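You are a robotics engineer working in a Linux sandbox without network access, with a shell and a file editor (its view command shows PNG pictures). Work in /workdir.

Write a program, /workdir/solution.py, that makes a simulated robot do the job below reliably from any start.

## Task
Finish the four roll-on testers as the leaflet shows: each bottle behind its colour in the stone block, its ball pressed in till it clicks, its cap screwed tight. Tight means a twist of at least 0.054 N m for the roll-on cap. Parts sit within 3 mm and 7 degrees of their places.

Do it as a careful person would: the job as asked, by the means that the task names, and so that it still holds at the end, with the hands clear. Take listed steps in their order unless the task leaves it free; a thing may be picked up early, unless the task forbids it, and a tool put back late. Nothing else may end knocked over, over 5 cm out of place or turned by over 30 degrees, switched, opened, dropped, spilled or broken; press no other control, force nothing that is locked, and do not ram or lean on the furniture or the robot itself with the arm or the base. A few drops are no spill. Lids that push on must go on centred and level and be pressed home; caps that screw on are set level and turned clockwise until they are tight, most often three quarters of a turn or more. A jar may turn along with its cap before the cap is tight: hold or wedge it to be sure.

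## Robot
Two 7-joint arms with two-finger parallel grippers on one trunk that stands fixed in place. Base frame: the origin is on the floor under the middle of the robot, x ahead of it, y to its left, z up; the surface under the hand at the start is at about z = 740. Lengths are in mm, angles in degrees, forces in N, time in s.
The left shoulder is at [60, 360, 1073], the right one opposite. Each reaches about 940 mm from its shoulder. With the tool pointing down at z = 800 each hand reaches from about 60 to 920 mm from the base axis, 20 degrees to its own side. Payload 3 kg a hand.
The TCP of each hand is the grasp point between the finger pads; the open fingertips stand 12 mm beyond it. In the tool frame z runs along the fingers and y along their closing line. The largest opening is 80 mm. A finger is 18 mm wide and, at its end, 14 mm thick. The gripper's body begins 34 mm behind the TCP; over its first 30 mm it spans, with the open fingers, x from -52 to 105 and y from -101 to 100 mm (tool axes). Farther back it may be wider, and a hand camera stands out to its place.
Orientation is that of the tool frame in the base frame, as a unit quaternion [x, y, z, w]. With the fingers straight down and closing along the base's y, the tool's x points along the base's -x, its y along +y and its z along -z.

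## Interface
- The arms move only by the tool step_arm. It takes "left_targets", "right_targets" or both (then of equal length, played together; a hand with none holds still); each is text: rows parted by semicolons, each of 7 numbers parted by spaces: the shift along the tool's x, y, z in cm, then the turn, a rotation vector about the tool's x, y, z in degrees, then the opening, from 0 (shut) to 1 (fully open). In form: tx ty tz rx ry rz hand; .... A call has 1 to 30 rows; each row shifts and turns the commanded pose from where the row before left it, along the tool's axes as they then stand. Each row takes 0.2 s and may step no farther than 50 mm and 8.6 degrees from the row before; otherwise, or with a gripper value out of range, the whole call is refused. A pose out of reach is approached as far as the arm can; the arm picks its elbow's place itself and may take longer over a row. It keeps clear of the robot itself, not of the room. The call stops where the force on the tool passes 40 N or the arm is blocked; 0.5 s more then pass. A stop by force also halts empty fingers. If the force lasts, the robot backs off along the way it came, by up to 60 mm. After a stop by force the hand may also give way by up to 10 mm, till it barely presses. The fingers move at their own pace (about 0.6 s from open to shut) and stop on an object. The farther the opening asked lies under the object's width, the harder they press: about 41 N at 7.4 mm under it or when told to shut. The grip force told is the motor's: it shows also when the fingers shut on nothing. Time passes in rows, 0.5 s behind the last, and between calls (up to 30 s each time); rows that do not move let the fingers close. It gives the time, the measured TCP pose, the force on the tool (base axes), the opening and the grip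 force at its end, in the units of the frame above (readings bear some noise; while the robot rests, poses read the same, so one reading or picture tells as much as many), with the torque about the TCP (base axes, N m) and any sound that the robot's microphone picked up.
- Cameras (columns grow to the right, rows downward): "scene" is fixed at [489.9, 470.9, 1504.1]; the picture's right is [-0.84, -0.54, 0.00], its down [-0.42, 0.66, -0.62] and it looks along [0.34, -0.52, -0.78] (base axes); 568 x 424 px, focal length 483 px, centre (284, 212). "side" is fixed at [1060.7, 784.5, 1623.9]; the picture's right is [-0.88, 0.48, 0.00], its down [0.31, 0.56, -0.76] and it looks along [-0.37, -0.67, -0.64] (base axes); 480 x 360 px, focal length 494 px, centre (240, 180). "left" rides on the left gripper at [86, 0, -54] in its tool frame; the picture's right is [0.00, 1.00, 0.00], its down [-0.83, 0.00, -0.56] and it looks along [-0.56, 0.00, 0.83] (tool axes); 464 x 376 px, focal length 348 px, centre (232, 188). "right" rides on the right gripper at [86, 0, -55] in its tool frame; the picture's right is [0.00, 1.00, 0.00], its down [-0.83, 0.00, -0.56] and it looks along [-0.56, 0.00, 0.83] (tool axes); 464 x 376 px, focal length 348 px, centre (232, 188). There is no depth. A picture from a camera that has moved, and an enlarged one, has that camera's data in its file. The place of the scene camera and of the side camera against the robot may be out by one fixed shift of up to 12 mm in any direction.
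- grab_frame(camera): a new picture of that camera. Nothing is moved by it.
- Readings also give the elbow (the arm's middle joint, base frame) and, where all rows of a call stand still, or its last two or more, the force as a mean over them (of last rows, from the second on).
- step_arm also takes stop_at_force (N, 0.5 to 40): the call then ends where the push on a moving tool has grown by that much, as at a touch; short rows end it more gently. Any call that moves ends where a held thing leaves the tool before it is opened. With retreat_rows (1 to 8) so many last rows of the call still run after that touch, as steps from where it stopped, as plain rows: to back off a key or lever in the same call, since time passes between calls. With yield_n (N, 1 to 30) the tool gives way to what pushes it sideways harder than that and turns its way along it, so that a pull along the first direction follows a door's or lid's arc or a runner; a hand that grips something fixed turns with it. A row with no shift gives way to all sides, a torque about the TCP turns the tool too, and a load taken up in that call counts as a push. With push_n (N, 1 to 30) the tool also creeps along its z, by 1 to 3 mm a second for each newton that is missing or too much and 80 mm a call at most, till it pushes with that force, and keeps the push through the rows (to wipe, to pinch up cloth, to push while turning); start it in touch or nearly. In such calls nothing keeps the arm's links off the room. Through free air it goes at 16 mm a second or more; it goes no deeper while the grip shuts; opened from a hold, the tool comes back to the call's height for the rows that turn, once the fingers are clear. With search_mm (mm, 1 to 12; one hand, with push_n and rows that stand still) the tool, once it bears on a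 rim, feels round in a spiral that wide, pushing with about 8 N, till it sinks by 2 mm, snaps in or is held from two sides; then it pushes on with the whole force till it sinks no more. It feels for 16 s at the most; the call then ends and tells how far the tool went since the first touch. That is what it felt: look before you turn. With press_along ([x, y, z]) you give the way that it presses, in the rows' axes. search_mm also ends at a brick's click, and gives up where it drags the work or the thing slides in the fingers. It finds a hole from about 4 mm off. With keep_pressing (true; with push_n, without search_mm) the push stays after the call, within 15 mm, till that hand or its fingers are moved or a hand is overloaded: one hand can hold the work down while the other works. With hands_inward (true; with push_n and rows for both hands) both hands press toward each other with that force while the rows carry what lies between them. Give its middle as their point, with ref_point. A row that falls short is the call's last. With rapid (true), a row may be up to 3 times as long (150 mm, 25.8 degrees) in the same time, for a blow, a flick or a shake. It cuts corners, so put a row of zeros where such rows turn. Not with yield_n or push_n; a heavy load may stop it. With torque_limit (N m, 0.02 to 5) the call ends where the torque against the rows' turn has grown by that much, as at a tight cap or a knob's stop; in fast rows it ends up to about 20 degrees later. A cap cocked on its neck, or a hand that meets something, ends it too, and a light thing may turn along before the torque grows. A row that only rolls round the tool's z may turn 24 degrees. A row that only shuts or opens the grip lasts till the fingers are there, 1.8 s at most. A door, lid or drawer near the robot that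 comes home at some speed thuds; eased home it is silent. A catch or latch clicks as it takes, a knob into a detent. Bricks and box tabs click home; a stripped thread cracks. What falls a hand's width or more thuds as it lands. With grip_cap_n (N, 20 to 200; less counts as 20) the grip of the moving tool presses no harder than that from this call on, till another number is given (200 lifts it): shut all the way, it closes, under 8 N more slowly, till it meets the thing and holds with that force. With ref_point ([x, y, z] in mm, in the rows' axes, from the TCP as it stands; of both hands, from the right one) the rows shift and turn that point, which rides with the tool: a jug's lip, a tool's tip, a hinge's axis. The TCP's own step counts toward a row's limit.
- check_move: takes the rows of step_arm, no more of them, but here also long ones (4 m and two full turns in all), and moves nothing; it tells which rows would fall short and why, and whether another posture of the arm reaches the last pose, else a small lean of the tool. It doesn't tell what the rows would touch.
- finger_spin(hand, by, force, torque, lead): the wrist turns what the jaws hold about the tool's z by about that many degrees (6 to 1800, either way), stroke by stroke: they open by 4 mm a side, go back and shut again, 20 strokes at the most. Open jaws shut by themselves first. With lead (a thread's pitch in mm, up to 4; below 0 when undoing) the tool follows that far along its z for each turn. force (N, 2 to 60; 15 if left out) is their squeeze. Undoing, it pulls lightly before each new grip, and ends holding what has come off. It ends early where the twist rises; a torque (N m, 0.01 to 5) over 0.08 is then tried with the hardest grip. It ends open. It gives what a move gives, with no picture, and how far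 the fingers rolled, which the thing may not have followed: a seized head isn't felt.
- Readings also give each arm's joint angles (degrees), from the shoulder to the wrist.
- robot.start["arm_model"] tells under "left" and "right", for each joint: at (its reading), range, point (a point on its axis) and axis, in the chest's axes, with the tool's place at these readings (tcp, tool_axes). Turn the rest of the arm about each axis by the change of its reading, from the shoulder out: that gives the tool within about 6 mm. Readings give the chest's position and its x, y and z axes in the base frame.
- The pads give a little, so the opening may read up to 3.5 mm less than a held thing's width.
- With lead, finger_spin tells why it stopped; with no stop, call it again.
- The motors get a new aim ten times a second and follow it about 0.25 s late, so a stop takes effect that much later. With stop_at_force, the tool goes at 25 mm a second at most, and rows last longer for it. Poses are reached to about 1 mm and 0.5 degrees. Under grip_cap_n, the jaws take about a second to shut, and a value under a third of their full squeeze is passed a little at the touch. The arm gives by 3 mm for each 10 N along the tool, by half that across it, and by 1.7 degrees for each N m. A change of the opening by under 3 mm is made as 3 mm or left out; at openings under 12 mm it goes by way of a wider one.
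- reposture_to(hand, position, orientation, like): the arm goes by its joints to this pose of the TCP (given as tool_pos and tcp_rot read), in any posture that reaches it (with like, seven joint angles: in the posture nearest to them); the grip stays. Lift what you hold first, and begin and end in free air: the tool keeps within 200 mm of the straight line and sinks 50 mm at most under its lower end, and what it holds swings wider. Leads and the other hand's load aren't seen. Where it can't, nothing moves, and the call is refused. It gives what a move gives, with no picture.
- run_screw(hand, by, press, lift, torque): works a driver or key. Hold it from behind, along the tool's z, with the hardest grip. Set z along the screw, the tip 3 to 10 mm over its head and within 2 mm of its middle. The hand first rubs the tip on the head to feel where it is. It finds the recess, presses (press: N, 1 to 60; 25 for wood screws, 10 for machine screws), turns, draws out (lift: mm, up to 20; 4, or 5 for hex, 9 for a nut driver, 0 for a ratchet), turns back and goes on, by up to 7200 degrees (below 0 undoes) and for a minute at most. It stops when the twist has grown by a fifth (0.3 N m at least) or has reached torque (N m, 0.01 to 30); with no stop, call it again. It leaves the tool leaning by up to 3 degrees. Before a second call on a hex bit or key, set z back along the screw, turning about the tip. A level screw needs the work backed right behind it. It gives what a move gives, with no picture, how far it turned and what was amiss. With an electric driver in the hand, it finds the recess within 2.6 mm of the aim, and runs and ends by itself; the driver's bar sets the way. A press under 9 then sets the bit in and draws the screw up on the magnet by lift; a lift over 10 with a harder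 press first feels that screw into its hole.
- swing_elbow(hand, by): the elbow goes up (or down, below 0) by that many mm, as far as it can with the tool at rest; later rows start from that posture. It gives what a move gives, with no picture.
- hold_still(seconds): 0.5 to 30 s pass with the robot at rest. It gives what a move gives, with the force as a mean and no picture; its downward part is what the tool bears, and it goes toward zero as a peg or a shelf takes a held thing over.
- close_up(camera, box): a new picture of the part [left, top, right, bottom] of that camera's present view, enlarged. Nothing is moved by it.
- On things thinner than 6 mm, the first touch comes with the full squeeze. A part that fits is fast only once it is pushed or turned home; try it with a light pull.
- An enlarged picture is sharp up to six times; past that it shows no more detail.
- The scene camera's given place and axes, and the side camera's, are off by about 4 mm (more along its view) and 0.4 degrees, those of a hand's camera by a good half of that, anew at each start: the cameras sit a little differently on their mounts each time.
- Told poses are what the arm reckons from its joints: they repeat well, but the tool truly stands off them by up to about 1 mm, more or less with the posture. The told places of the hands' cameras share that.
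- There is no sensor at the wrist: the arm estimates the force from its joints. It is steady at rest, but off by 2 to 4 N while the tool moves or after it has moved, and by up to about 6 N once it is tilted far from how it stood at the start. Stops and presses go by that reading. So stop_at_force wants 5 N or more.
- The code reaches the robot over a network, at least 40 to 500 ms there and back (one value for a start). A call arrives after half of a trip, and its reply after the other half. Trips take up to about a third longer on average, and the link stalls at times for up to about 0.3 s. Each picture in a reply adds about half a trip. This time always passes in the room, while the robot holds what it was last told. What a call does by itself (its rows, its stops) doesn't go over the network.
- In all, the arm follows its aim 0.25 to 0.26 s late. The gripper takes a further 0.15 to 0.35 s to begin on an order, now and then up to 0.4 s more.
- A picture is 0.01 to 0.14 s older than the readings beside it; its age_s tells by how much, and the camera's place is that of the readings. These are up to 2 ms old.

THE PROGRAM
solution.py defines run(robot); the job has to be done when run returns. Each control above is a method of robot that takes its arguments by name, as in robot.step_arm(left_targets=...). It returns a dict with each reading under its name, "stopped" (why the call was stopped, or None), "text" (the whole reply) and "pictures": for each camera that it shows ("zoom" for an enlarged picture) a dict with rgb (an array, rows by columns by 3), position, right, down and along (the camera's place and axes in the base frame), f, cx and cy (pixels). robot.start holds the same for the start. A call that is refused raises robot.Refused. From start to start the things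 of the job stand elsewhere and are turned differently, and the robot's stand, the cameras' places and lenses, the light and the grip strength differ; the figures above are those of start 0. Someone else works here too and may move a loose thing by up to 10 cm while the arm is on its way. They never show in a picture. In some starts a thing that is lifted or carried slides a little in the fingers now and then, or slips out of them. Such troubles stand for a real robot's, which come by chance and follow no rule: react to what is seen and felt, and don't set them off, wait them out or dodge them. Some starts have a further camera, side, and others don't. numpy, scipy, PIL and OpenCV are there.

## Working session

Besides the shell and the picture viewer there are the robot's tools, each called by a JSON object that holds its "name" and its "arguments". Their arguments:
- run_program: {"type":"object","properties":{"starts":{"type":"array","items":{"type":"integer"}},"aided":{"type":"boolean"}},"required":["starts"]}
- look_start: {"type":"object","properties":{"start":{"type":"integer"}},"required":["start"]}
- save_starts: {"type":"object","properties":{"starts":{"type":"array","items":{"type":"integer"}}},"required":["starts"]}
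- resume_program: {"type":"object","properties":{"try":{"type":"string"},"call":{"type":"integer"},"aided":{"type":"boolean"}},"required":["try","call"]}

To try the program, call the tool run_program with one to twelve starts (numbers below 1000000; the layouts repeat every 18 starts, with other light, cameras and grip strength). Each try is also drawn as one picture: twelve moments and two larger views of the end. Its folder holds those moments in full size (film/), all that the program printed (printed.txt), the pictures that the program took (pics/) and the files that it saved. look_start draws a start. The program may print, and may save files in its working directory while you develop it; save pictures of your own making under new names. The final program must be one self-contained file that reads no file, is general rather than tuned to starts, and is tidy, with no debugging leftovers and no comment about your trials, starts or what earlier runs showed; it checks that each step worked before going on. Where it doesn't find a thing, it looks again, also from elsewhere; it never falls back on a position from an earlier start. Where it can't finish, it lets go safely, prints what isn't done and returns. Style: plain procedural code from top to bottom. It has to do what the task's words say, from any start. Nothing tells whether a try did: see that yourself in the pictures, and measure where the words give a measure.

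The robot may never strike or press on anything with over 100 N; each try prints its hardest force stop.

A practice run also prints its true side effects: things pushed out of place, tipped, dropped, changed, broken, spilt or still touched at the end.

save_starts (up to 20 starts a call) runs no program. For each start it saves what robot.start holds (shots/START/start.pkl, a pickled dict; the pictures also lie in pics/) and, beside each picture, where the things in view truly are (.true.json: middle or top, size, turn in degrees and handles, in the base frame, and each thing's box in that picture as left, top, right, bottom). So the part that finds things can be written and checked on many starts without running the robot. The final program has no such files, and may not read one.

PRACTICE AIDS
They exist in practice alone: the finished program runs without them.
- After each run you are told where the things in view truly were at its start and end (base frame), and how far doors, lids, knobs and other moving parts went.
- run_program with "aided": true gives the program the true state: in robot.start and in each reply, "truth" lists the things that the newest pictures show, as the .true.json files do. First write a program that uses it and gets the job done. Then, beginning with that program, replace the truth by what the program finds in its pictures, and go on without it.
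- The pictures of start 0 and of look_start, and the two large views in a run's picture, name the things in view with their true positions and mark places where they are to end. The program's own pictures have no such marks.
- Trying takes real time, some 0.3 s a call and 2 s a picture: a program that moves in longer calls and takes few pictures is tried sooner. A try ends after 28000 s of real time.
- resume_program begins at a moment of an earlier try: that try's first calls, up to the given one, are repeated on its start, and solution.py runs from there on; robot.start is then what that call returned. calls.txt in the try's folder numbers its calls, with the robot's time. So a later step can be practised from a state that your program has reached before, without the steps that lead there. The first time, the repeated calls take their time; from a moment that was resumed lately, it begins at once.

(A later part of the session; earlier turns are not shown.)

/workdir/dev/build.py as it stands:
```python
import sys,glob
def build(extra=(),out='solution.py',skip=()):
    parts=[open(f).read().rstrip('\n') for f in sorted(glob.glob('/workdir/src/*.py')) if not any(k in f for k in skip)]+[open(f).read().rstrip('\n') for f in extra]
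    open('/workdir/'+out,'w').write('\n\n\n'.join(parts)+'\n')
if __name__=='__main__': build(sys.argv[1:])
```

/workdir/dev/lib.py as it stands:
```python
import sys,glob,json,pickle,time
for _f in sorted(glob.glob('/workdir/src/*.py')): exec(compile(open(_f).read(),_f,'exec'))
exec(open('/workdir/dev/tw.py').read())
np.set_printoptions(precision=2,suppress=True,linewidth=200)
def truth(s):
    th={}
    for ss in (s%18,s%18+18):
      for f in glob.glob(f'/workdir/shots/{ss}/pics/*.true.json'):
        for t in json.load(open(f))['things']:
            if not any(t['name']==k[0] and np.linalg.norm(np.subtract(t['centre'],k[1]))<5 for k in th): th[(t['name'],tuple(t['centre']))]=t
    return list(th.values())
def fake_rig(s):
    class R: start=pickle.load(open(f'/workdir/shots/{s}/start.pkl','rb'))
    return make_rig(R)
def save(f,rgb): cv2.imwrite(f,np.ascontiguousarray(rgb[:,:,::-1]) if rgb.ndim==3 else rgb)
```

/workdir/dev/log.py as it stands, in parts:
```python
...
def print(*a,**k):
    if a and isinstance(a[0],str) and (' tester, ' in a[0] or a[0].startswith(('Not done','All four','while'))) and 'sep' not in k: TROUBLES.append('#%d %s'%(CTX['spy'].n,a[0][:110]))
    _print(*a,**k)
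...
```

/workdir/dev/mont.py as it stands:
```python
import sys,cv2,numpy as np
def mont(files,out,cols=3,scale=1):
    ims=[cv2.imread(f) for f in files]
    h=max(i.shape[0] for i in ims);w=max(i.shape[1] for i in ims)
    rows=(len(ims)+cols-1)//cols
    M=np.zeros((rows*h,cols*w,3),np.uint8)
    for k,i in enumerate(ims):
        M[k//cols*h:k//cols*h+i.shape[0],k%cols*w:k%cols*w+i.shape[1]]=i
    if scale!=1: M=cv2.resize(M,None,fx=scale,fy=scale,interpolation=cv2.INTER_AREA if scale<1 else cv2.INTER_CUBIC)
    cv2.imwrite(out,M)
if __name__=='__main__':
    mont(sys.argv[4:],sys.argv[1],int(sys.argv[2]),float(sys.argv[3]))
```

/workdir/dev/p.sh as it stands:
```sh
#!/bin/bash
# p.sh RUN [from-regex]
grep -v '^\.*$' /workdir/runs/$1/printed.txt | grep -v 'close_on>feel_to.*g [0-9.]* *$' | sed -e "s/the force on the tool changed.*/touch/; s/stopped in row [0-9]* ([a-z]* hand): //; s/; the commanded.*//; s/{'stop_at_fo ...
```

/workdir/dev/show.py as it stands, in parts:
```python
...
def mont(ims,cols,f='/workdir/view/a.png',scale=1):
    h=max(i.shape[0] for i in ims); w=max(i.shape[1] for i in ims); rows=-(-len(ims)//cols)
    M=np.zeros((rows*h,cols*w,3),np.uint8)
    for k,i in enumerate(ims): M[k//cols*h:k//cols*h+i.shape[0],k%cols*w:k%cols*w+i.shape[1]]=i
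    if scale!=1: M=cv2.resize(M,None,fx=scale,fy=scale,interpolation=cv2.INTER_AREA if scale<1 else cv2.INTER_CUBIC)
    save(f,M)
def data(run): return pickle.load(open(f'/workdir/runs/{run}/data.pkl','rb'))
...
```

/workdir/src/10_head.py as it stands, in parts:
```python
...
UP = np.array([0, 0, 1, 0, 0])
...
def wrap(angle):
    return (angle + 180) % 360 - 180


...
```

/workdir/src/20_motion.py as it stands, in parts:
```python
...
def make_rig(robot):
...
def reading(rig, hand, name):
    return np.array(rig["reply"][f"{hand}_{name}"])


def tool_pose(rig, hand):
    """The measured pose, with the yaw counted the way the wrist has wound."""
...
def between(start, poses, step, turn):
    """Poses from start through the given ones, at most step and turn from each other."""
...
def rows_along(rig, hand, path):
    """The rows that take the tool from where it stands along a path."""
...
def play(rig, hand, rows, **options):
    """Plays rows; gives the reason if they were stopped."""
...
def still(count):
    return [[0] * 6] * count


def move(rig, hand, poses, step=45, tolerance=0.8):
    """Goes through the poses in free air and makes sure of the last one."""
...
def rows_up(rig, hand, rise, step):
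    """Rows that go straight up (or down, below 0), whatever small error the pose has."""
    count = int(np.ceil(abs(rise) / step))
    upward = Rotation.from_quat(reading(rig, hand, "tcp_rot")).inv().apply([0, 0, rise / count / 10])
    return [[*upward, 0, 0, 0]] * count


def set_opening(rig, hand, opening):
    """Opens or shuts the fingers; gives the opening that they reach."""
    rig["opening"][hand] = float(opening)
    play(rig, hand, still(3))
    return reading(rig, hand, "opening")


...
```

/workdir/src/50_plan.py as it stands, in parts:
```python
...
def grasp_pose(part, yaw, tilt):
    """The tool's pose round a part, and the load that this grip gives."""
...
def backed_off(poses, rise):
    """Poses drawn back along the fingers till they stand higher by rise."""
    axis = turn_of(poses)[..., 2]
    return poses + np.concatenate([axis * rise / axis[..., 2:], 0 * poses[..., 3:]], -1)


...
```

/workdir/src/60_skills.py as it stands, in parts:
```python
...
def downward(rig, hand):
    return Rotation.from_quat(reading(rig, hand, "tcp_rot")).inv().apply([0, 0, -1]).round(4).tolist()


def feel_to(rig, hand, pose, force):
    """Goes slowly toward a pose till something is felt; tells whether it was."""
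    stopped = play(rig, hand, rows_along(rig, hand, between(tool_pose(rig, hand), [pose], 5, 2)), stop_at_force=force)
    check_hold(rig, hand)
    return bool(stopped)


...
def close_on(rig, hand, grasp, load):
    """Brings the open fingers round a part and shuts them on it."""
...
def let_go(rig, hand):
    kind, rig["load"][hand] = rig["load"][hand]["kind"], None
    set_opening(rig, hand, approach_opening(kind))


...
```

```bash
cd /workdir; for s in 3 0 1 6 12; do echo "== $s"; dev/p.sh 020_start$s | grep -n -B9 -A3 -m2 'tester, ' | grep -v 'block True' | cut -d: -f2- | cut -c1-165 | head -24; done
```

```text
== 3
119- locate green in block [549. 14.4 785. -0. -0. ] moved [-0.7 -0.1 -0. -0. ] q 0.72 err [ 1. 0.4 -0. ] tilt 0
120- release [549. 14.4 834.4 30. -0. ]
121- #289 480s put_in>feel_to r sf6 [548.6, 14.6, 840.5] F [-0.3, 0.9, 0.7] g 20.3 touch
122-#293 arc right [549.7 14.4 834.5 45. 0. ] -30.0 look -30.0
124- locate green in block [547.8 15. 784.8 0. 0. ] moved [-1. 1.2 -0. 0. ] q 0.68 err [-1.2 1. -0.2] tilt 0
126- locate green in block [550.7 14.2 784.8 0. 0. ] moved [0. 0. 0. 0.] q 0.00 err [ -2.3 -5.8 -40.2] tilt 1
green tester, cap: the bottle is not where it was seen
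128- #371 reposture left [-24.7 -33.1 26.3 152.5 -4.4 60.2 -40.3] -> [-12.6, -33.7, 13.0, 152.3, 8.7, 60.8, -51.3] 
 0, 'ball': 0, 'cap
130- cap[ 540 -207 750 71 -90] cap[ 495 -129 754 0 0] cap[554 -6 778 156 -90]
131-#380 plan cap right cost 0 [ 494.8 -129.1 764.8 30. 0. ] [548.3 15.6 834.3 30. 0. ] 
132- #381 reposture right [-28.2 -34.3 30.8 152. -10.5 61.5 -34.7] -> [-13.2, -33.6, 13.9, 151.8, 8.9, 61.5, -51.1] 
133- #382 637s pick_up>travel>move r [495.1, -128.9, 802.6] F [0.7, 0.9, -0.3] g 35.4 thud
134- locate cap [ 495.6 -129.5 754.3 -0. -0. ] moved [ 0.8 -0.4 0. -0. ] q 0.90 err [0.6 0.5 0.3] tilt 0
135- ribs 0.11 0.87
 true-believed in tool frame [-1.7 -0.3 -0.1] tilt 0 believed 0
138- locate green in block [549.4 14.9 785. 0. 0. ] moved [0. 0. 0. 0.] q 0.00 err [-44.6 -2.1 0. ] tilt 0
green tester, cap: the bottle is not where it was seen
 true-believed in tool frame [-0.9 0.4 -0.3] tilt 0 believed 0
141- #394 651s lay_aside>set_down>feel_to r sf5 [556.0, 205.3, 765.2] F [1.1, -0.2, 0.8] g 20.3 touch
 0, 'ball': 0, 'ca
== 0
119- locate green in block [766. -34. 785.6 -0. -0. ] moved [ 0.1 0.1 -0. -0. ] q 0.70 err [ 1. -0. 0.6] tilt 0
120- release [766. -34. 834.8 15. -0. ]
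121- #312 468s put_in>feel_to r sf6 [765.7, -34.3, 840.4] F [-0.4, 0.5, 2.1] g 20.2 touch
122-#316 arc right [765.9 -34.1 835.1 30. 0. ] -60.0 look -60.0
124- locate green in block [765.9 -34.2 785.5 -0. 0. ] moved [-0.3 -0. -0. -0. ] q 0.81 err [ 0.9 -0.2 0.5] tilt 0
126- locate green in block [766.3 -34.1 785.4 0. 0. ] moved [0. 0. 0. 0.] q 0.00 err [ 5.3 2.9 -41.6] tilt 2
green tester, cap: the bottle is not where it was seen
128- #374 reposture right [-6.2 52.5 27.1 57.7 7.6 70.3 81.8] -> [16.7, 53.1, 14.5, 57.4, -12.5, 70.8, 89.5] 
 0, 'ball': 0
130- ball[823 -58 766 0 0] cap[574 -85 751 63 -90] cap[601 21 751 144 -90] cap[329 35 751 90 -90]
131-#392 plan cap right cost 47 [596.2 25. 757.6 144.4 -50. ] [758.9 -36.3 831. 15. 40. ] 
132- locate cap [602.3 30.3 751. 148.9 -90. ] moved [ 0.8 9.1 -0. 4.4] q 0.29 err [22.3 43.3 1. ] tilt 90
green tester, cap: the cap is not where it was seen
 0, 'ball': 0, 
135- cap[540 70 751 153 -90] cap[581 -10 751 137 -90] cap[574 -85 751 64 -90]
136-#414 plan cap right cost 3 [576.1 -5.6 755. 137.2 0. ] [ 510.6 -241.8 755. 30. -0. ] RELAY
== 1
106- label [0 0 2 9 9 9 9 9 9 9 9 9 9 9 9]
108- locate purple in block [572.7 -25.1 785.3 -0. -0. ] moved [ 0. -0.7 -0. -0. ] q 0.78 err [ 0.7 -1.1 0.3] tilt 0
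109- label [9 9 7 0 0 0 0 0 0 0 0 0 0 0 0]
110- #269 480s screw_tight>tap>feel_to r sf5 [573.2, -25.3, 850.7] F [-1.2, 0.0, 0.3] g 0.0 touch
111- tap cap rise -0.1 tilt 0.0 true z [572.0, -24.0, 824.0]
112-#271 plan cap right cost 4 [652.5 -97.5 765.2 135. 0. ] [592. 17.4 834.8 90. 0. ] 
113- #273 reposture right [ 6.7 19.9 26.1 112.1 3.1 48.5 90.8] -> [20.7, 20.3, 13.2, 111.9, -6.2, 48.7, 97.1] 
114- locate cap [652.5 -97.5 754.7 0. 0. ] moved [0. 0. 0. 0.] q 0.00 err [63.5 3.5 0.7] tilt 0
green tester, cap: the cap is not where it was seen
116- #279 reposture right [ 29.8 33.7 -0.1 102.6 -28.3 55.7 -93.6] -> [10.3, 25.9, 15.1, 103.6, -8.0, 51.6, -106.1] 
 0, 'ball': 0, '
118- cap[504 -39 751 172 -90] cap[ 599 -152 751 118 -90] cap[ 589 -101 755 0 0]
--
157-#443 plan cap left cost 48 [534.8 284.4 757.3 -1.4 -50. ] [611.5 64.3 830.4 -90. 40. ] 
158- locate cap [528.3 284.7 750.6 -1.8 -90. ] moved [ 0. 0.1 -0. -0.3] q 0.69 err [0.3 0.7 0.6] tilt 89
159- ribs 0.14 0.98
 true-believed in tool frame [-0.3 -0.2 -0. ] tilt 1 believed -0
162- locate orange in block [611.3 62.2 785.1 0. 0. ] moved [-3.3 -4.3 0. 0. ] q 0.53 err [0.3 3.2 0.1] tilt 0
 true-believed in tool frame [-0.3 0.1 -0. ] tilt 1 believed 0
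165- locate orange in block [616.9 76.1 785.2 0. -0. ] moved [-1.2 2.2 -0. 0. ] q 0.24 err [ 5.9 17.1 0.2] tilt 0
orange tester, cap: the bottle is not where it was seen
 true-believed in tool frame [-0.1 -0.6 0.2] tilt 89 believed -90
168- #458 834s lay_aside>set_down>feel_to l sf5 [476.2, 148.9, 757.1] F [0.7, 0.9, 2.4] g 20.3 touch
169- #472 reposture right [-23.4 -33.1 25.2 152.5 -3.4 60.3 -40.9] -> [-13.2, -33.8, 13.9, 152.4, 8.7, 60.7, -51.1] 
== 6
146- block False [587.9 25.9 768.3 -67.9 -0. ]
147- locate orange in block [606.3 8. 785.3 0. -0. ] moved [ 0.4 -0.4 0. 0. ] q 0.82 err [0.3 0. 0.3] tilt 0
148- release [600.1 4.5 830.8 30. 50. ]
149- #415 726s put_in>feel_to l sf6 [600.4, 3.6, 837.2] F [1.1, 2.5, 1.1] g 20.2 touch
150-#419 arc left [605.8 8.4 834.8 -30. 0. ] -105.0 look -105.0
152- locate orange in block [607. 8.8 785.2 0. 0. ] moved [ 0.2 0.3 -0. 0. ] q 0.87 err [ 1. -0.2 0.2] tilt 0
154- locate orange in block [606.7 8.7 785.3 0. 0. ] moved [0. 0. 0. 0.] q 0.00 err [ -4.3 1.7 -40.7] tilt 1
orange tester, cap: the bottle is not where it was seen
156- #498 reposture right [-26.2 -33.7 28.4 152.3 -7.2 60.9 -37.7] -> [-13.0, -33.8, 13.6, 152.2, 9.0, 61.2, -51.4] 
 0, 'ball': 0, '
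158- cap[ 511 -188 751 4 -90] cap[838 404 751 153 -90]
--
166- ribs 0.99 0.25
167-#516 plan cap right cost 48 [ 518.2 -187. 757.5 2.5 -45. ] [604.1 1.5 830.7 75. 45. ] 
168- locate cap [ 508.1 -188. 750.6 3.1 -90. ] moved [-3.6 -0.8 -0. 0.6] q 0.71 err [-2.9 -1. 0.6] tilt 90
169- ribs 0.97 0.14
170- ribs 0.99 0.01
171-#520 plan cap right cost 54 [ 501.5 -188.5 757.5 183.5 -45. ] [604.1 1.5 830.7 75. 45. ] 
172- locate cap [ 511.4 -187. 750.6 3.8 90. ] moved [ 3.5 1.2 -0. 0.4] q 0.63 err [0.4 0. 0.6] tilt 90
173- ribs 0.97 0.26
174- ribs 0.99 0.18
orange tester, cap: the cap shows in another pose at each look
176- #526 928s views_from>travel>move r [600.0, -150.5, 1080.2] F [-2.4, 0.1, -0.7] g 79.8 thud
 0, 'ball': 0, 
== 12
156- locate orange in block [715.8 112.7 784.7 0. -0. ] moved [-0.3 -0.3 0. 0. ] q 0.76 err [-1.2 0.7 -0.3] tilt 0
157- label [0 0 0 0 0 0 0 0 0 0 0 0 0 0 0]
159- locate orange in block [715.8 113. 784.7 -0. -0. ] moved [-0.2 -0.2 0. -0. ] q 0.85 err [-1.2 1. -0.3] tilt 0
160- label [0 0 0 0 0 0 2 8 7 8 7 8 8 8 9]
161- #514 962s screw_tight>tap>feel_to l sf5 [715.9, 113.3, 850.1] F [-0.7, -1.7, 1.1] g 0.0 touch
162- tap cap rise -0.1 tilt 0.0 true z [717.0, 112.0, 824.0]
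163-#517 plan cap right cost 4 [684.7 -29. 754.5 169.5 0. ] [508.2 -64.4 754.5 60. -0. ] RELAY
164- locate cap [691.1 -30.2 750.5 169.5 -90. ] moved [0. 0. 0. 0.] q 0.00 err [-41.9 60.8 0.5] tilt 90
pink tester, cap: the cap is not where it was seen
166- #525 reposture right [-10.5 19. 27.6 89.6 9.8 92.8 15.7] -> [-1.3, 20.3, 23.7, 89.4, 0.6, 92.5, 22.3] 
 0, 'ball': 0, '
168- cap[731 -91 750 107 -90]
--
193- locate pink in block [762.5 109.3 784.8 -0. -0. ] moved [ 0.6 -0.2 0. -0. ] q 0.70 err [-0.5 1.3 -0.2] tilt 0
194- label [9 9 9 9 9 9 0 0 0 0 0 0 0 0 0]
195- #657 1235s screw_tight>tap>feel_to l sf5 [763.7, 109.3, 850.1] F [-0.5, -2.2, 1.8] g 0.0 touch
196- tap cap rise -0.2 tilt 0.0 true z [763.0, 108.0, 824.0]
197-All four testers are finished.
198-elbow min y (-400.1, 9)
199-calls 660
200------------------------------------------------------------------------------------------------------------------------------------------------------------------
#519 pink tester, cap: the cap is not where it was seen
202-#660 All four testers are finished.
```

```bash
cd /workdir/dev; python3 - <<'E'
from show import *
ims=[]
for run,n0 in(('020_start3',293),('020_start0',316),('020_start6',419)):
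    d=data(run)
    es=[e for e in d['log'] if e['n']>n0][:2]
    for e in es: print(run,e['n'],e['tag'],e['tool'],e['opening'])
    ims.append(es[1]['pic']['rgb'])
mont(ims,3)
E
sed -n 340,362p ../runs/020_start3/calls.txt | tr '\n' ';'; grep -n "#3[0-5][0-9] " ../runs/020_start3/printed.txt | cut -c1-200
```

```text
020_start3 295 look_from [550.    14.6  872.   -30.02   0.11] 35.1
020_start3 359 look_from [549.7   15.1  872.8  -29.8   -0.06] 34.5
020_start0 318 look_from [766.1 -34.  872.  -59.9  -0.1] 35.2
020_start0 370 look_from [765.7  -34.4  873.   -60.     0.16] 34.6
020_start6 421 look_from [ 606.7     8.4   873.4  -105.12   -0.43] 35.3
020_start6 486 look_from [ 605.3    7.9  873.3 -104.7    0.3] 34.6
340 574.1 s step_arm;341 576.6 s step_arm;342 578.3 s step_arm;343 579.9 s step_arm;344 582.8 s step_arm;345 583.7 s step_arm;346 585.4 s step_arm;347 587.9 s step_arm;348 589.5 s step_arm;349 591.0 s step_arm;350 593.9 s step_arm;351 595.0 s step_arm;352 596.6 s step_arm;353 599.1 s step_arm;354 600.8 s step_arm;355 602.3 s step_arm;356 605.3 s step_arm;357 606.6 s step_arm;358 609.5 s step_arm;359 609.7 s grab_frame;360 610.8 s step_arm;361 611.0 s check_move;362 613.1 s step_arm;234:#359 green tester, cap: the bottle is not where it was seen
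```

View /workdir/view/a.png

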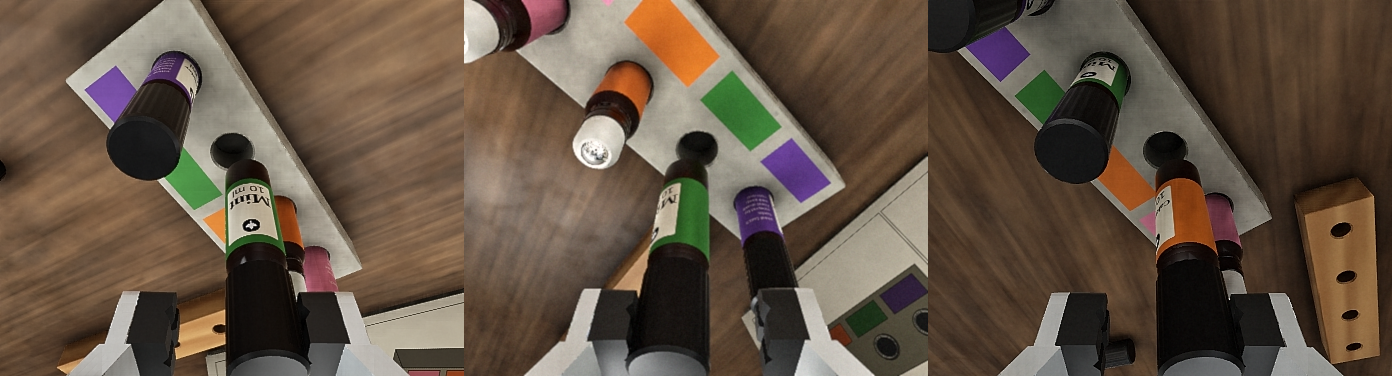

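```bash
cd /workdir; cat > dev/x1.py <<'E'
np.set_printoptions(precision=1,suppress=True,linewidth=200)
def run(robot):
    rig=make_rig(robot); h='right'; rig['opening'][h]=35.
    def tr():
        r=robot.grab_frame(camera=h); T=[t for t in r['truth'] if t['name']=='roll-on cap' and np.hypot(t['centre'][0]-548,t['centre'][1]-15)<20]
        return [(t['centre'],t['tilt']) for t in T]
    def sh(t,x=''): print(t,tool_pose(rig,h),reading(rig,h,'ft_force'),'g',reading(rig,h,'opening'),reading(rig,h,'grasp_force'),rig['reply']['stopped'] or '',x)
    bottle=np.array([547.8,15,784.8,0,0]); cap=dict(kind='cap',pose=bottle+UP*40)
    grasp,load=grasp_pose(cap,45,0)
    move(rig,h,[backed_off(grasp,30)])
    for k in range(10):
        close_on(rig,h,grasp,load); start=tool_pose(rig,h); sh('shut')
        play(rig,h,rows_along(rig,h,between(start,[start-[0,0,0,72,0]],10,8)),push_n=28,press_along=downward(rig,h)); sh(' turned')
        play(rig,h,still(5),push_n=1.5,press_along=downward(rig,h)); 
        let_go(rig,h); sh(' open',tr())
        move(rig,h,[grasp+UP*6],tolerance=2.5)
    sh('end',tr())
    print('-'*2400)
E
python3 dev/build.py dev/x1.py
```

```text
(no output)
```

{"name": "resume_program", "arguments": {"try": "020_start3", "call": 295, "aided": true}}

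```text
start 3: the program ran to its end; ended at 610 s after 72 calls; force stops 0; side effects: none; picture: runs/021_start3/film.png
truly, at the start (base frame, mm): stone tester block middle [572.0, 5.0, 754.0], turned 4.0 degrees; lavender roll-on bottle middle [638.0, 323.0, 775.0], turned -96.0 degrees; mint roll-on bottle middle [650.0, 110.0, 775.0], turned -90.0 degrees; calendula roll-on bottle middle [520.0, 137.0, 775.0], turned -43.0 degrees; rose roll-on bottle middle [658.0, 240.0, 775.0], turned 67.0 degrees; roller ball middle [683.0, -74.0, 765.0], turned -92.0 degrees; roll-on cap middle [619.0, -103.0, 754.0], turned -68.0 degrees; roller ball middle [682.0, -119.0, 765.0], turned -92.0 degrees; roll-on cap middle [577.0, -96.0, 754.0], turned -96.0 degrees; roller ball middle [681.0, -164.0, 765.0], turned -92.0 degrees; roll-on cap middle [495.0, -130.0, 754.0], turned -100.0 degrees; roller ball middle [679.0, -209.0, 765.0], turned -92.0 degrees; roll-on cap middle [540.0, -208.0, 750.0], turned -110.0 degrees; roller ball holder middle [681.0, -141.0, 751.0], turned -92.0 degrees; roll-on tester leaflet middle [853.0, 77.0, 873.0], turned -96.0 degrees
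truly, at the end (base frame, mm): stone tester block middle [572.0, 6.0, 754.0], turned 4.0 degrees; lavender roll-on bottle middle [503.0, 11.0, 785.0], turned 157.0 degrees; mint roll-on bottle middle [548.0, 14.0, 785.0], turned -98.0 degrees; calendula roll-on bottle middle [594.0, 17.0, 785.0], turned -29.0 degrees; rose roll-on bottle middle [640.0, 20.0, 785.0], turned 67.0 degrees; roller ball middle [503.0, 11.0, 823.0], turned 160.0 degrees; roll-on cap middle [548.0, 14.0, 824.0], turned -171.0 degrees; roller ball middle [548.0, 14.0, 823.0], turned -115.0 degrees; roll-on cap middle [503.0, 11.0, 824.0], turned 51.0 degrees; roller ball middle [594.0, 17.0, 823.0], turned -121.0 degrees; roll-on cap middle [495.0, -130.0, 754.0], turned -100.0 degrees; roller ball middle [640.0, 20.0, 823.0], turned -76.0 degrees; roll-on cap middle [540.0, -208.0, 750.0], turned -110.0 degrees; roller ball holder middle [682.0, -142.0, 751.0], turned -91.0 degrees; roll-on tester leaflet middle [853.0, 77.0, 873.0], turned -96.0 degrees; sage spray bottle middle [530.0, 561.0, 786.0], turned -90.0 degrees
, 0)]
end [547.4  15.1 840.6  45.    0. ] [ 0.8  1.2 -0.9] g 34.8 0.0  [([548.0, 14.0, 824.0], 0)]
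------------------------------------------------------------------------------------------------------------------------------------------------------------------------------------------------------------------------------------------------------------------------------------------------------------------------------------------------------------------------------------------------------------------------------------------------------------------------------------------------------------------------------------------------------------------------------------------------------------------------------------------------------------------------------------------------------------------------------------------------------------------------------------------------------------------------------------------------------------------------------------------------------------------------------------------------------------------------------------------------------------------------------------------------------------------------------------------------------------------------------------------------------------------------------------------------------------------------------------------------------------------------------------------------------------------------------------------------------------------------------------------------------------------------------------------------------------------------------------------------------------------------------------------------------------------------------------------------------------------------------------------------------------------------------------------------------------------------------------------------------------------------------------------------------------------------------------------------------------------------------------------------------------------------------------------------------------------------------------------------------------------------------------------------------------------------------------------------------------------------------------------------------------------------------------------------------------------------------------------------------------------------------------------------------------------------------------------------------------------------------------------------------------------------------------------------------------------------------------------------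
```

```bash
cd /workdir; cut -c1-170 $(ls -d runs/*/ | tail -1)printed.txt | head -40; ls $(ls -d runs/*/ | tail -1)pics | head -30 | tr '\n' ' '
```

```text
shut [548.1  14.9 835.3  44.9  -0.4] [ 0.1  0.1 -0.4] g 19.7 39.8  
 turned [550.5  14.9 834.  -27.2   0.2] [-2.4 -6.8 26.7] g 19.7 40.3  
 open [548.   14.8 833.1 -27.   -0.1] [0.2 1.8 0. ] g 34.8 0.1  [([548.0, 14.0, 829.0], 0)]
shut [547.8  15.6 835.2  44.9   0.1] [ 1.2  0.6 -0.6] g 19.7 40.4  
 turned [550.2  15.1 834.1 -27.2   0.6] [-1.9 -6.7 26.1] g 19.7 39.9  
 open [548.9  14.5 834.5 -27.2   0.7] [ 1.4 -0.3 -0.6] g 34.5 0.0  [([548.0, 14.0, 829.0], 0)]
shut [548.2  14.9 835.1  45.2  -0.3] [2.5 0.6 0.8] g 19.7 40.1  
 turned [550.1  15.1 833.8 -27.1  -0.1] [-1.3 -5.8 24.9] g 19.7 40.2  
 open [548.9  14.3 834.3 -27.1   0.1] [0.8 0.8 0.7] g 34.5 0.1  [([549.0, 14.0, 828.0], 0)]
shut [547.9  14.6 835.9  45.   -0. ] [1.  0.1 0.3] g 20.0 40.2  
 turned [551.   15.2 834.4 -27.1   0.2] [-2.8 -5.3 26.7] g 20.0 40.3  
 open [547.9  14.4 832.7 -27.1  -0.4] [ 1.   1.6 -0.6] g 34.8 0.1  [([548.0, 14.0, 828.0], 0)]
shut [547.7  15.2 835.1  44.9   0.1] [-0.5  0.4  0.7] g 20.0 39.8  
 turned [550.7  14.9 833.9 -26.7   1. ] [-2.  -7.  28.2] g 20.0 39.9  
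 open [547.9  14.6 832.8 -26.7   0.3] [ 0.2  0.3 -0.6] g 34.8 0.1  [([548.0, 14.0, 827.0], 0)]
shut [547.9  14.4 835.4  44.9   0.2] [0.1 1.3 0.2] g 19.7 40.0  
 turned [550.5  15.4 834.4 -27.2   1. ] [-1.2 -7.2 31. ] g 19.7 40.3  
 open [547.9  15.2 833.8 -27.2   0.3] [1.4 0.3 0.8] g 34.8 0.0  [([548.0, 14.0, 826.0], 0)]
shut [547.8  15.5 835.7  45.    0.2] [-0.8  0.8  0.9] g 19.7 39.3  
 turned [551.3  15.2 834.4 -27.    0.8] [-2.6 -4.5 27.8] g 19.7 40.2  
 open [548.1  14.6 833.8 -27.1   0.3] [ 1.4  0.5 -0.7] g 34.8 0.1  [([548.0, 14.0, 826.0], 0)]
shut [547.7  14.5 834.6  44.8  -0.4] [-0.3 -0.3  0.6] g 19.7 40.3  
 turned [550.5  14.6 833.4 -26.8   0.3] [-2.6 -6.5 27.9] g 19.7 40.2  
 open [547.7  14.4 832.3 -26.9  -0.2] [ 0.3  0.8 -0.1] g 34.8 0.2  [([548.0, 14.0, 825.0], 0)]
shut [548.   15.2 835.1  44.9  -0.1] [-0.3  1.   0. ] g 19.7 39.9  
 turned [550.8  14.7 833.9 -27.1   0.4] [-2.2 -5.7 27.1] g 19.7 40.2  
 open [548.2  14.9 833.6 -27.1   0.2] [ 0.8 -0.3 -0.9] g 34.8 0.0  [([548.0, 14.0, 825.0], 0)]
shut [548.3  15.  835.2  45.1  -0.2] [-0.1 -0.3  1.6] g 19.7 40.1  
 turned [551.3  14.7 834.  -27.1   0.5] [-3.3 -6.1 27.5] g 19.7 39.9  
 open [548.3  15.  832.9 -27.2  -0.4] [ 0.4 -0.6 -0.8] g 34.8 0.0  [([548.0, 14.0, 824.0], 0)]
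end [547.4  15.1 840.6  45.    0. ] [ 0.8  1.2 -0.9] g 34.8 0.0  [([548.0, 14.0, 824.0], 0)]
--------------------------------------------------------------------------------------------------------------------------------------------------------------------------
340_right.json 340_right.png 348_right.json 348_right.png 355_right.json 355_right.png 363_right.json 363_right.png 370_right.json 370_right.png 377_right.json 377_right.png 385_right.json 385_right.png 392_right.json 392_right.png 400_right.json 400_right.png 407_right.json 407_right.png 414_right.json 414_right.png 416_right.json 416_right.png 
```

```bash
cd /workdir; cat > dev/x1.py <<'E'
np.set_printoptions(precision=1,suppress=True,linewidth=200)
def run(robot):
    rig=make_rig(robot); h='right'; rig['opening'][h]=35.
    def tr():
        r=robot.grab_frame(camera=h); T=[t for t in r['truth'] if (t['name']=='roll-on cap' or 'mint roll' in t['name'] or 'block' in t['name']) and np.hypot(t['centre'][0]-548,t['centre'][1]-15)<30]
        return [(t['centre'],t['tilt'],t['yaw']) for t in T]
    def sh(t,x=''): print(t,tool_pose(rig,h),reading(rig,h,'ft_force'),'g',reading(rig,h,'opening'),reading(rig,h,'grasp_force'),rig['reply']['stopped'] or '',x)
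    sh('start',tr()); robot.close_up(camera=h,box=[150,250,314,376])
    play(rig,h,rows_up(rig,h,5,5)); sh('up',tr())
    set_opening(rig,h,0); sh('shut',tr())
    play(rig,h,rows_up(rig,h,-5,5)); sh('down',tr())
    set_opening(rig,h,35); sh('open',tr())
    play(rig,h,rows_up(rig,h,5,5)); sh('up',tr())
    print('-'*2400)
E
python3 dev/build.py dev/x1.py
```

```text
(no output)
```

{"name": "resume_program", "arguments": {"try": "020_start3", "call": 355, "aided": true}}

```text
start 3: the program ran to its end; ended at 611 s after 12 calls; force stops 0; side effects: roll lavender cap is still touched; picture: runs/022_start3/film.png
truly, at the start (base frame, mm): stone tester block middle [572.0, 5.0, 754.0], turned 4.0 degrees; lavender roll-on bottle middle [638.0, 323.0, 775.0], turned -96.0 degrees; mint roll-on bottle middle [650.0, 110.0, 775.0], turned -90.0 degrees; calendula roll-on bottle middle [520.0, 137.0, 775.0], turned -43.0 degrees; rose roll-on bottle middle [658.0, 240.0, 775.0], turned 67.0 degrees; roller ball middle [683.0, -74.0, 765.0], turned -92.0 degrees; roll-on cap middle [619.0, -103.0, 754.0], turned -68.0 degrees; roller ball middle [682.0, -119.0, 765.0], turned -92.0 degrees; roll-on cap middle [577.0, -96.0, 754.0], turned -96.0 degrees; roller ball middle [681.0, -164.0, 765.0], turned -92.0 degrees; roll-on cap middle [495.0, -130.0, 754.0], turned -100.0 degrees; roller ball middle [679.0, -209.0, 765.0], turned -92.0 degrees; roll-on cap middle [540.0, -208.0, 750.0], turned -110.0 degrees; roller ball holder middle [681.0, -141.0, 751.0], turned -92.0 degrees; roll-on tester leaflet middle [853.0, 77.0, 873.0], turned -96.0 degrees
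truly, at the end (base frame, mm): stone tester block middle [572.0, 6.0, 754.0], turned 4.0 degrees; lavender roll-on bottle middle [502.0, 11.0, 785.0], turned 156.0 degrees; mint roll-on bottle middle [549.0, 17.0, 790.0], turned -79.0 degrees; calendula roll-on bottle middle [594.0, 17.0, 785.0], turned -30.0 degrees; rose roll-on bottle middle [640.0, 20.0, 785.0], turned 67.0 degrees; roll-on cap middle [551.0, 20.0, 831.0], turned 117.0 degrees; roll-on cap middle [502.0, 11.0, 824.0], turned 51.0 degrees; roller ball middle [594.0, 17.0, 823.0], turned -121.0 degrees; roll-on cap middle [495.0, -130.0, 754.0], turned -100.0 degrees; roller ball middle [640.0, 20.0, 823.0], turned -76.0 degrees; roll-on cap middle [540.0, -208.0, 750.0], turned -110.0 degrees; roller ball holder middle [682.0, -142.0, 751.0], turned -91.0 degrees; roll-on tester leaflet middle [853.0, 77.0, 873.0], turned -96.0 degrees; sage spray bottle middle [530.0, 561.0, 786.0], turned -90.0 degrees; nettle dropper bottle middle [596.0, 561.0, 791.0], turned -112.0 degrees; cayenne pill bottle middle [530.0, 627.0, 775.0], turned -101.0 degrees
([572.0, 6.0, 754.0], 0, 4.0), ([549.0, 17.0, 789.0], 5, -79.0), ([551.0, 20.0, 830.0], 5, 117.0)]
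------------------------------------------------------------------------------------------------------------------------------------------------------------------------------------------------------------------------------------------------------------------------------------------------------------------------------------------------------------------------------------------------------------------------------------------------------------------------------------------------------------------------------------------------------------------------------------------------------------------------------------------------------------------------------------------------------------------------------------------------------------------------------------------------------------------------------------------------------------------------------------------------------------------------------------------------------------------------------------------------------------------------------------------------------------------------------------------------------------------------------------------------------------------------------------------------------------------------------------------------------------------------------------------------------------------------------------------------------------------------------------------------------------------------------------------------------------------------------------------------------------------------------------------------------------------------------------------------------------------------------------------------------------------------------------------------------------------------------------------------------------------------------------------------------------------------------------------------------------------------------------------------------------------------------------------------------------------------------------------------------------------------------------------------------------------------------------------------------------------------------------------------------------------------------------------------------------------------------------------------------------------------------------------------------------------------------------------------------------------------------------------------------------------------------------------------------------------------------------------------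
```

```bash
cd /workdir; R=$(ls -d runs/*/ | tail -1); cut -c1-240 ${R}printed.txt | head -6; python3 dev/mont.py view/a.png 3 1 $(ls ${R}pics/*.png | head -3)
```

```text
start [547.2  14.4 832.1 -27.3   0.5] [ 1.6 -0.6  2.4] g 34.5 0.1  [([572.0, 6.0, 754.0], 0, 4.0), ([549.0, 17.0, 786.0], 5, -79.0), ([551.0, 20.0, 827.0], 5, 117.0)]
up [547.6  14.8 835.8 -27.3   0.6] [ 0.7 -0.6 -1.7] g 34.5 0.0  [([572.0, 6.0, 754.0], 0, 4.0), ([550.0, 17.0, 789.0], 5, -79.0), ([551.0, 20.0, 831.0], 5, 117.0)]
shut [547.9  15.1 835.9 -27.3   0.5] [ 1.   0.9 -1. ] g 19.7 39.9  [([572.0, 6.0, 754.0], 0, 4.0), ([548.0, 14.0, 789.0], 1, -79.0), ([548.0, 15.0, 830.0], 1, 117.0)]
down [547.8  14.9 832.3 -27.3   0.5] [2.1 0.7 1.5] g 19.7 40.3  [([572.0, 6.0, 754.0], 0, 4.0), ([548.0, 14.0, 785.0], 1, -79.0), ([548.0, 15.0, 826.0], 1, 117.0)]
open [547.7  14.7 831.8 -27.3   0.4] [ 1.5 -1.3  1.5] g 34.5 0.0  [([572.0, 6.0, 754.0], 0, 4.0), ([550.0, 17.0, 786.0], 5, -79.0), ([551.0, 20.0, 827.0], 6, 117.0)]
up [547.5  14.8 835.6 -27.3   0.5] [ 1.1 -0.1 -1. ] g 34.5 0.2  [([572.0, 6.0, 754.0], 0, 4.0), ([549.0, 17.0, 789.0], 5, -79.0), ([551.0, 20.0, 830.0], 5, 117.0)]
```

View /workdir/view/a.png

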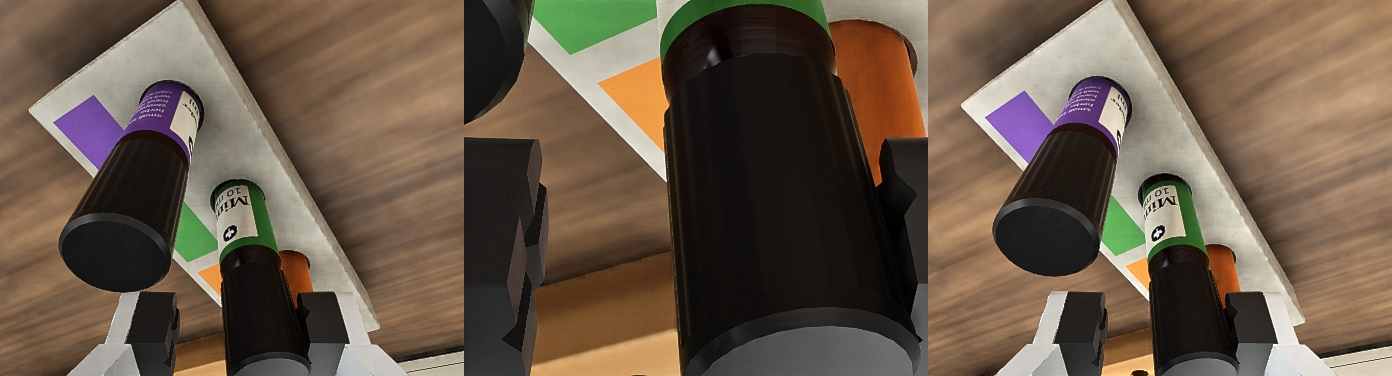

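```bash
cd /workdir; cat > dev/x1.py <<'E'
np.set_printoptions(precision=1,suppress=True,linewidth=200)
def run(robot):
    rig=make_rig(robot); h='right'; rig['opening'][h]=35.
    S=dict(rel=0,last=None)
    def tr():
        r=robot.grab_frame(camera=h); near=lambda n:[t for t in r['truth'] if n in t['name'] and np.hypot(t['centre'][0]-548,t['centre'][1]-15)<20][0]
        c,b=near('roll-on cap'),near('mint roll'); now=np.array([c['yaw'],b['yaw']])
        d=wrap(now-S['last']) if S['last'] is not None else now*0; S['last']=now; S['rel']+=d[0]-d[1]
        return 'cap %d bottle %d rel %d z %d tilt %d'%(*d,S['rel'],c['centre'][2],c['tilt'])
    bottle=np.array([547.8,15,784.8,0,0]); cap=dict(kind='cap',pose=bottle+UP*40)
    grasp,load=grasp_pose(cap,45,0); tr()
    move(rig,h,[backed_off(grasp,30)])
    for p in [4]*2+[0]*10+[4,4,8,8,12,12,16,16,20,20,28,28]:
        feel_to(rig,h,grasp,8); rig['opening'][h]=0; play(rig,h,still(3),grip_cap_n=20); start=tool_pose(rig,h); g=reading(rig,h,'opening'),reading(rig,h,'grasp_force')
        rows=rows_along(rig,h,between(start,[start-[0,0,0.6*(p==0),72,0]],10,8))
        if p:
            play(rig,h,rows,push_n=p,press_along=downward(rig,h)); F=reading(rig,h,'ft_force'); dz=tool_pose(rig,h)[2]-start[2]
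            play(rig,h,still(5),push_n=1.5,press_along=downward(rig,h)); 
        else: play(rig,h,rows); F=reading(rig,h,'ft_force'); dz=0
        set_opening(rig,h,35); print(p,'g %.1f %.0f'%g,F,'dz %.1f'%dz,tr())
        move(rig,h,[grasp+UP*6],tolerance=2.5)
    print('-'*2400)
E
python3 dev/build.py dev/x1.py
```

```text
(no output)
```

{"name": "resume_program", "arguments": {"try": "020_start3", "call": 295, "aided": true}}

```text
start 3: the program ran to its end; ended at 768 s after 161 calls; force stops 0; side effects: roll lavender cap is still touched; picture: runs/023_start3/film.png
truly, at the start (base frame, mm): stone tester block middle [572.0, 5.0, 754.0], turned 4.0 degrees; lavender roll-on bottle middle [638.0, 323.0, 775.0], turned -96.0 degrees; mint roll-on bottle middle [650.0, 110.0, 775.0], turned -90.0 degrees; calendula roll-on bottle middle [520.0, 137.0, 775.0], turned -43.0 degrees; rose roll-on bottle middle [658.0, 240.0, 775.0], turned 67.0 degrees; roller ball middle [683.0, -74.0, 765.0], turned -92.0 degrees; roll-on cap middle [619.0, -103.0, 754.0], turned -68.0 degrees; roller ball middle [682.0, -119.0, 765.0], turned -92.0 degrees; roll-on cap middle [577.0, -96.0, 754.0], turned -96.0 degrees; roller ball middle [681.0, -164.0, 765.0], turned -92.0 degrees; roll-on cap middle [495.0, -130.0, 754.0], turned -100.0 degrees; roller ball middle [679.0, -209.0, 765.0], turned -92.0 degrees; roll-on cap middle [540.0, -208.0, 750.0], turned -110.0 degrees; roller ball holder middle [681.0, -141.0, 751.0], turned -92.0 degrees; roll-on tester leaflet middle [853.0, 77.0, 873.0], turned -96.0 degrees
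truly, at the end (base frame, mm): stone tester block middle [572.0, 5.0, 754.0], turned 4.0 degrees; lavender roll-on bottle middle [503.0, 11.0, 785.0], turned 157.0 degrees; mint roll-on bottle middle [550.0, 12.0, 797.0], turned 82.0 degrees; calendula roll-on bottle middle [594.0, 17.0, 785.0], turned -29.0 degrees; rose roll-on bottle middle [640.0, 20.0, 785.0], turned 67.0 degrees; roll-on cap middle [552.0, 11.0, 836.0], turned -2.0 degrees; roll-on cap middle [503.0, 11.0, 824.0], turned 51.0 degrees; roller ball middle [594.0, 17.0, 823.0], turned -121.0 degrees; roll-on cap middle [495.0, -130.0, 754.0], turned -100.0 degrees; roller ball middle [640.0, 20.0, 823.0], turned -76.0 degrees; roll-on cap middle [540.0, -208.0, 750.0], turned -110.0 degrees; roller ball holder middle [682.0, -142.0, 751.0], turned -91.0 degrees; roll-on tester leaflet middle [853.0, 77.0, 873.0], turned -96.0 degrees; sage spray bottle middle [530.0, 561.0, 786.0], turned -90.0 degrees; nettle dropper bottle middle [596.0, 561.0, 791.0], turned -112.0 degrees; cayenne pill bottle middle [530.0, 627.0, 775.0], turned -101.0 degrees
l -720 z 824 tilt 0
28 g 20.6 20 [-2.  -8.3 27.3] dz -5.9 cap -61 bottle -62 rel -719 z 824 tilt 5
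------------------------------------------------------------------------------------------------------------------------------------------------------------------------------------------------------------------------------------------------------------------------------------------------------------------------------------------------------------------------------------------------------------------------------------------------------------------------------------------------------------------------------------------------------------------------------------------------------------------------------------------------------------------------------------------------------------------------------------------------------------------------------------------------------------------------------------------------------------------------------------------------------------------------------------------------------------------------------------------------------------------------------------------------------------------------------------------------------------------------------------------------------------------------------------------------------------------------------------------------------------------------------------------------------------------------------------------------------------------------------------------------------------------------------------------------------------------------------------------------------------------------------------------------------------------------------------------------------------------------------------------------------------------------------------------------------------------------------------------------------------------------------------------------------------------------------------------------------------------------------------------------------------------------------------------------------------------------------------------------------------------------------------------------------------------------------------------------------------------------------------------------------------------------------------------------------------------------------------------------------------------------------------------------------------------------------------------------------------------------------------------------------------------------------------------------------------------------------------------------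
```

```bash
cd /workdir; R=$(ls -d runs/*/ | tail -1); grep -v '^--' ${R}printed.txt | cut -c1-140
```

```text
4 g 20.0 20 [ 3.3 -0.5  1.3] dz -0.9 cap -71 bottle -2 rel -69 z 829 tilt 0
4 g 20.0 18 [ 1.8 -0.9  3.7] dz -0.7 cap -71 bottle -5 rel -135 z 829 tilt 0
0 g 20.3 18 [2.3 0.6 2. ] dz 0.0 cap -72 bottle -38 rel -169 z 828 tilt 0
0 g 20.3 18 [ 1.8 -0.5  1.2] dz 0.0 cap -72 bottle -23 rel -218 z 828 tilt 0
0 g 20.0 18 [ 2.9 -0.7  2.1] dz 0.0 cap -72 bottle -19 rel -271 z 828 tilt 0
0 g 20.3 18 [1.6 0.7 0.5] dz 0.0 cap -72 bottle -49 rel -294 z 827 tilt 0
0 g 20.0 20 [0.5 1.  2.6] dz 0.0 cap -72 bottle -20 rel -346 z 827 tilt 0
0 g 20.3 18 [0.3 0.1 1.7] dz 0.0 cap -71 bottle -56 rel -361 z 827 tilt 0
0 g 20.0 18 [ 2.1  0.  -0.3] dz 0.0 cap -72 bottle -60 rel -373 z 827 tilt 0
0 g 20.0 18 [0.8 0.2 1.4] dz 0.0 cap -72 bottle -56 rel -389 z 827 tilt 0
0 g 20.0 18 [-0.1  0.2  2.1] dz 0.0 cap -72 bottle -7 rel -454 z 826 tilt 0
0 g 20.0 17 [ 1.4 -1.8  2.7] dz 0.0 cap -72 bottle -16 rel -510 z 826 tilt 0
4 g 20.0 18 [ 2.  -1.6  4. ] dz -0.8 cap -72 bottle -5 rel -577 z 825 tilt 0
4 g 20.0 18 [ 0.5 -0.8  2.1] dz -0.7 cap -72 bottle -3 rel -646 z 825 tilt 0
8 g 20.0 18 [ 0.6 -2.1  9.5] dz -0.8 cap -72 bottle -12 rel -706 z 824 tilt 0
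8 g 20.0 18 [0.4 1.1 6.3] dz -0.2 cap -72 bottle -72 rel -706 z 824 tilt 0
12 g 20.0 18 [-1.7 -1.7 13.5] dz -0.9 cap -72 bottle -64 rel -714 z 824 tilt 0
12 g 20.0 18 [-1.  -1.5 12.5] dz -0.4 cap -71 bottle -71 rel -714 z 824 tilt 0
16 g 20.0 18 [ 1.1 -2.4 15.1] dz -1.9 cap -71 bottle -65 rel -720 z 824 tilt 0
16 g 20.0 19 [ 0.4 -3.7 16.4] dz -0.8 cap -73 bottle -73 rel -720 z 824 tilt 0
20 g 20.0 19 [ 0.4 -3.9 18.5] dz -1.2 cap -71 bottle -71 rel -720 z 824 tilt 0
20 g 20.0 19 [ 0.4 -3.7 17.1] dz -3.2 cap -68 bottle -68 rel -720 z 824 tilt 0
28 g 20.3 18 [-2.2 -6.8 29.3] dz -5.3 cap -64 bottle -64 rel -720 z 824 tilt 0
28 g 20.6 20 [-2.  -8.3 27.3] dz -5.9 cap -61 bottle -62 rel -719 z 824 tilt 5
```

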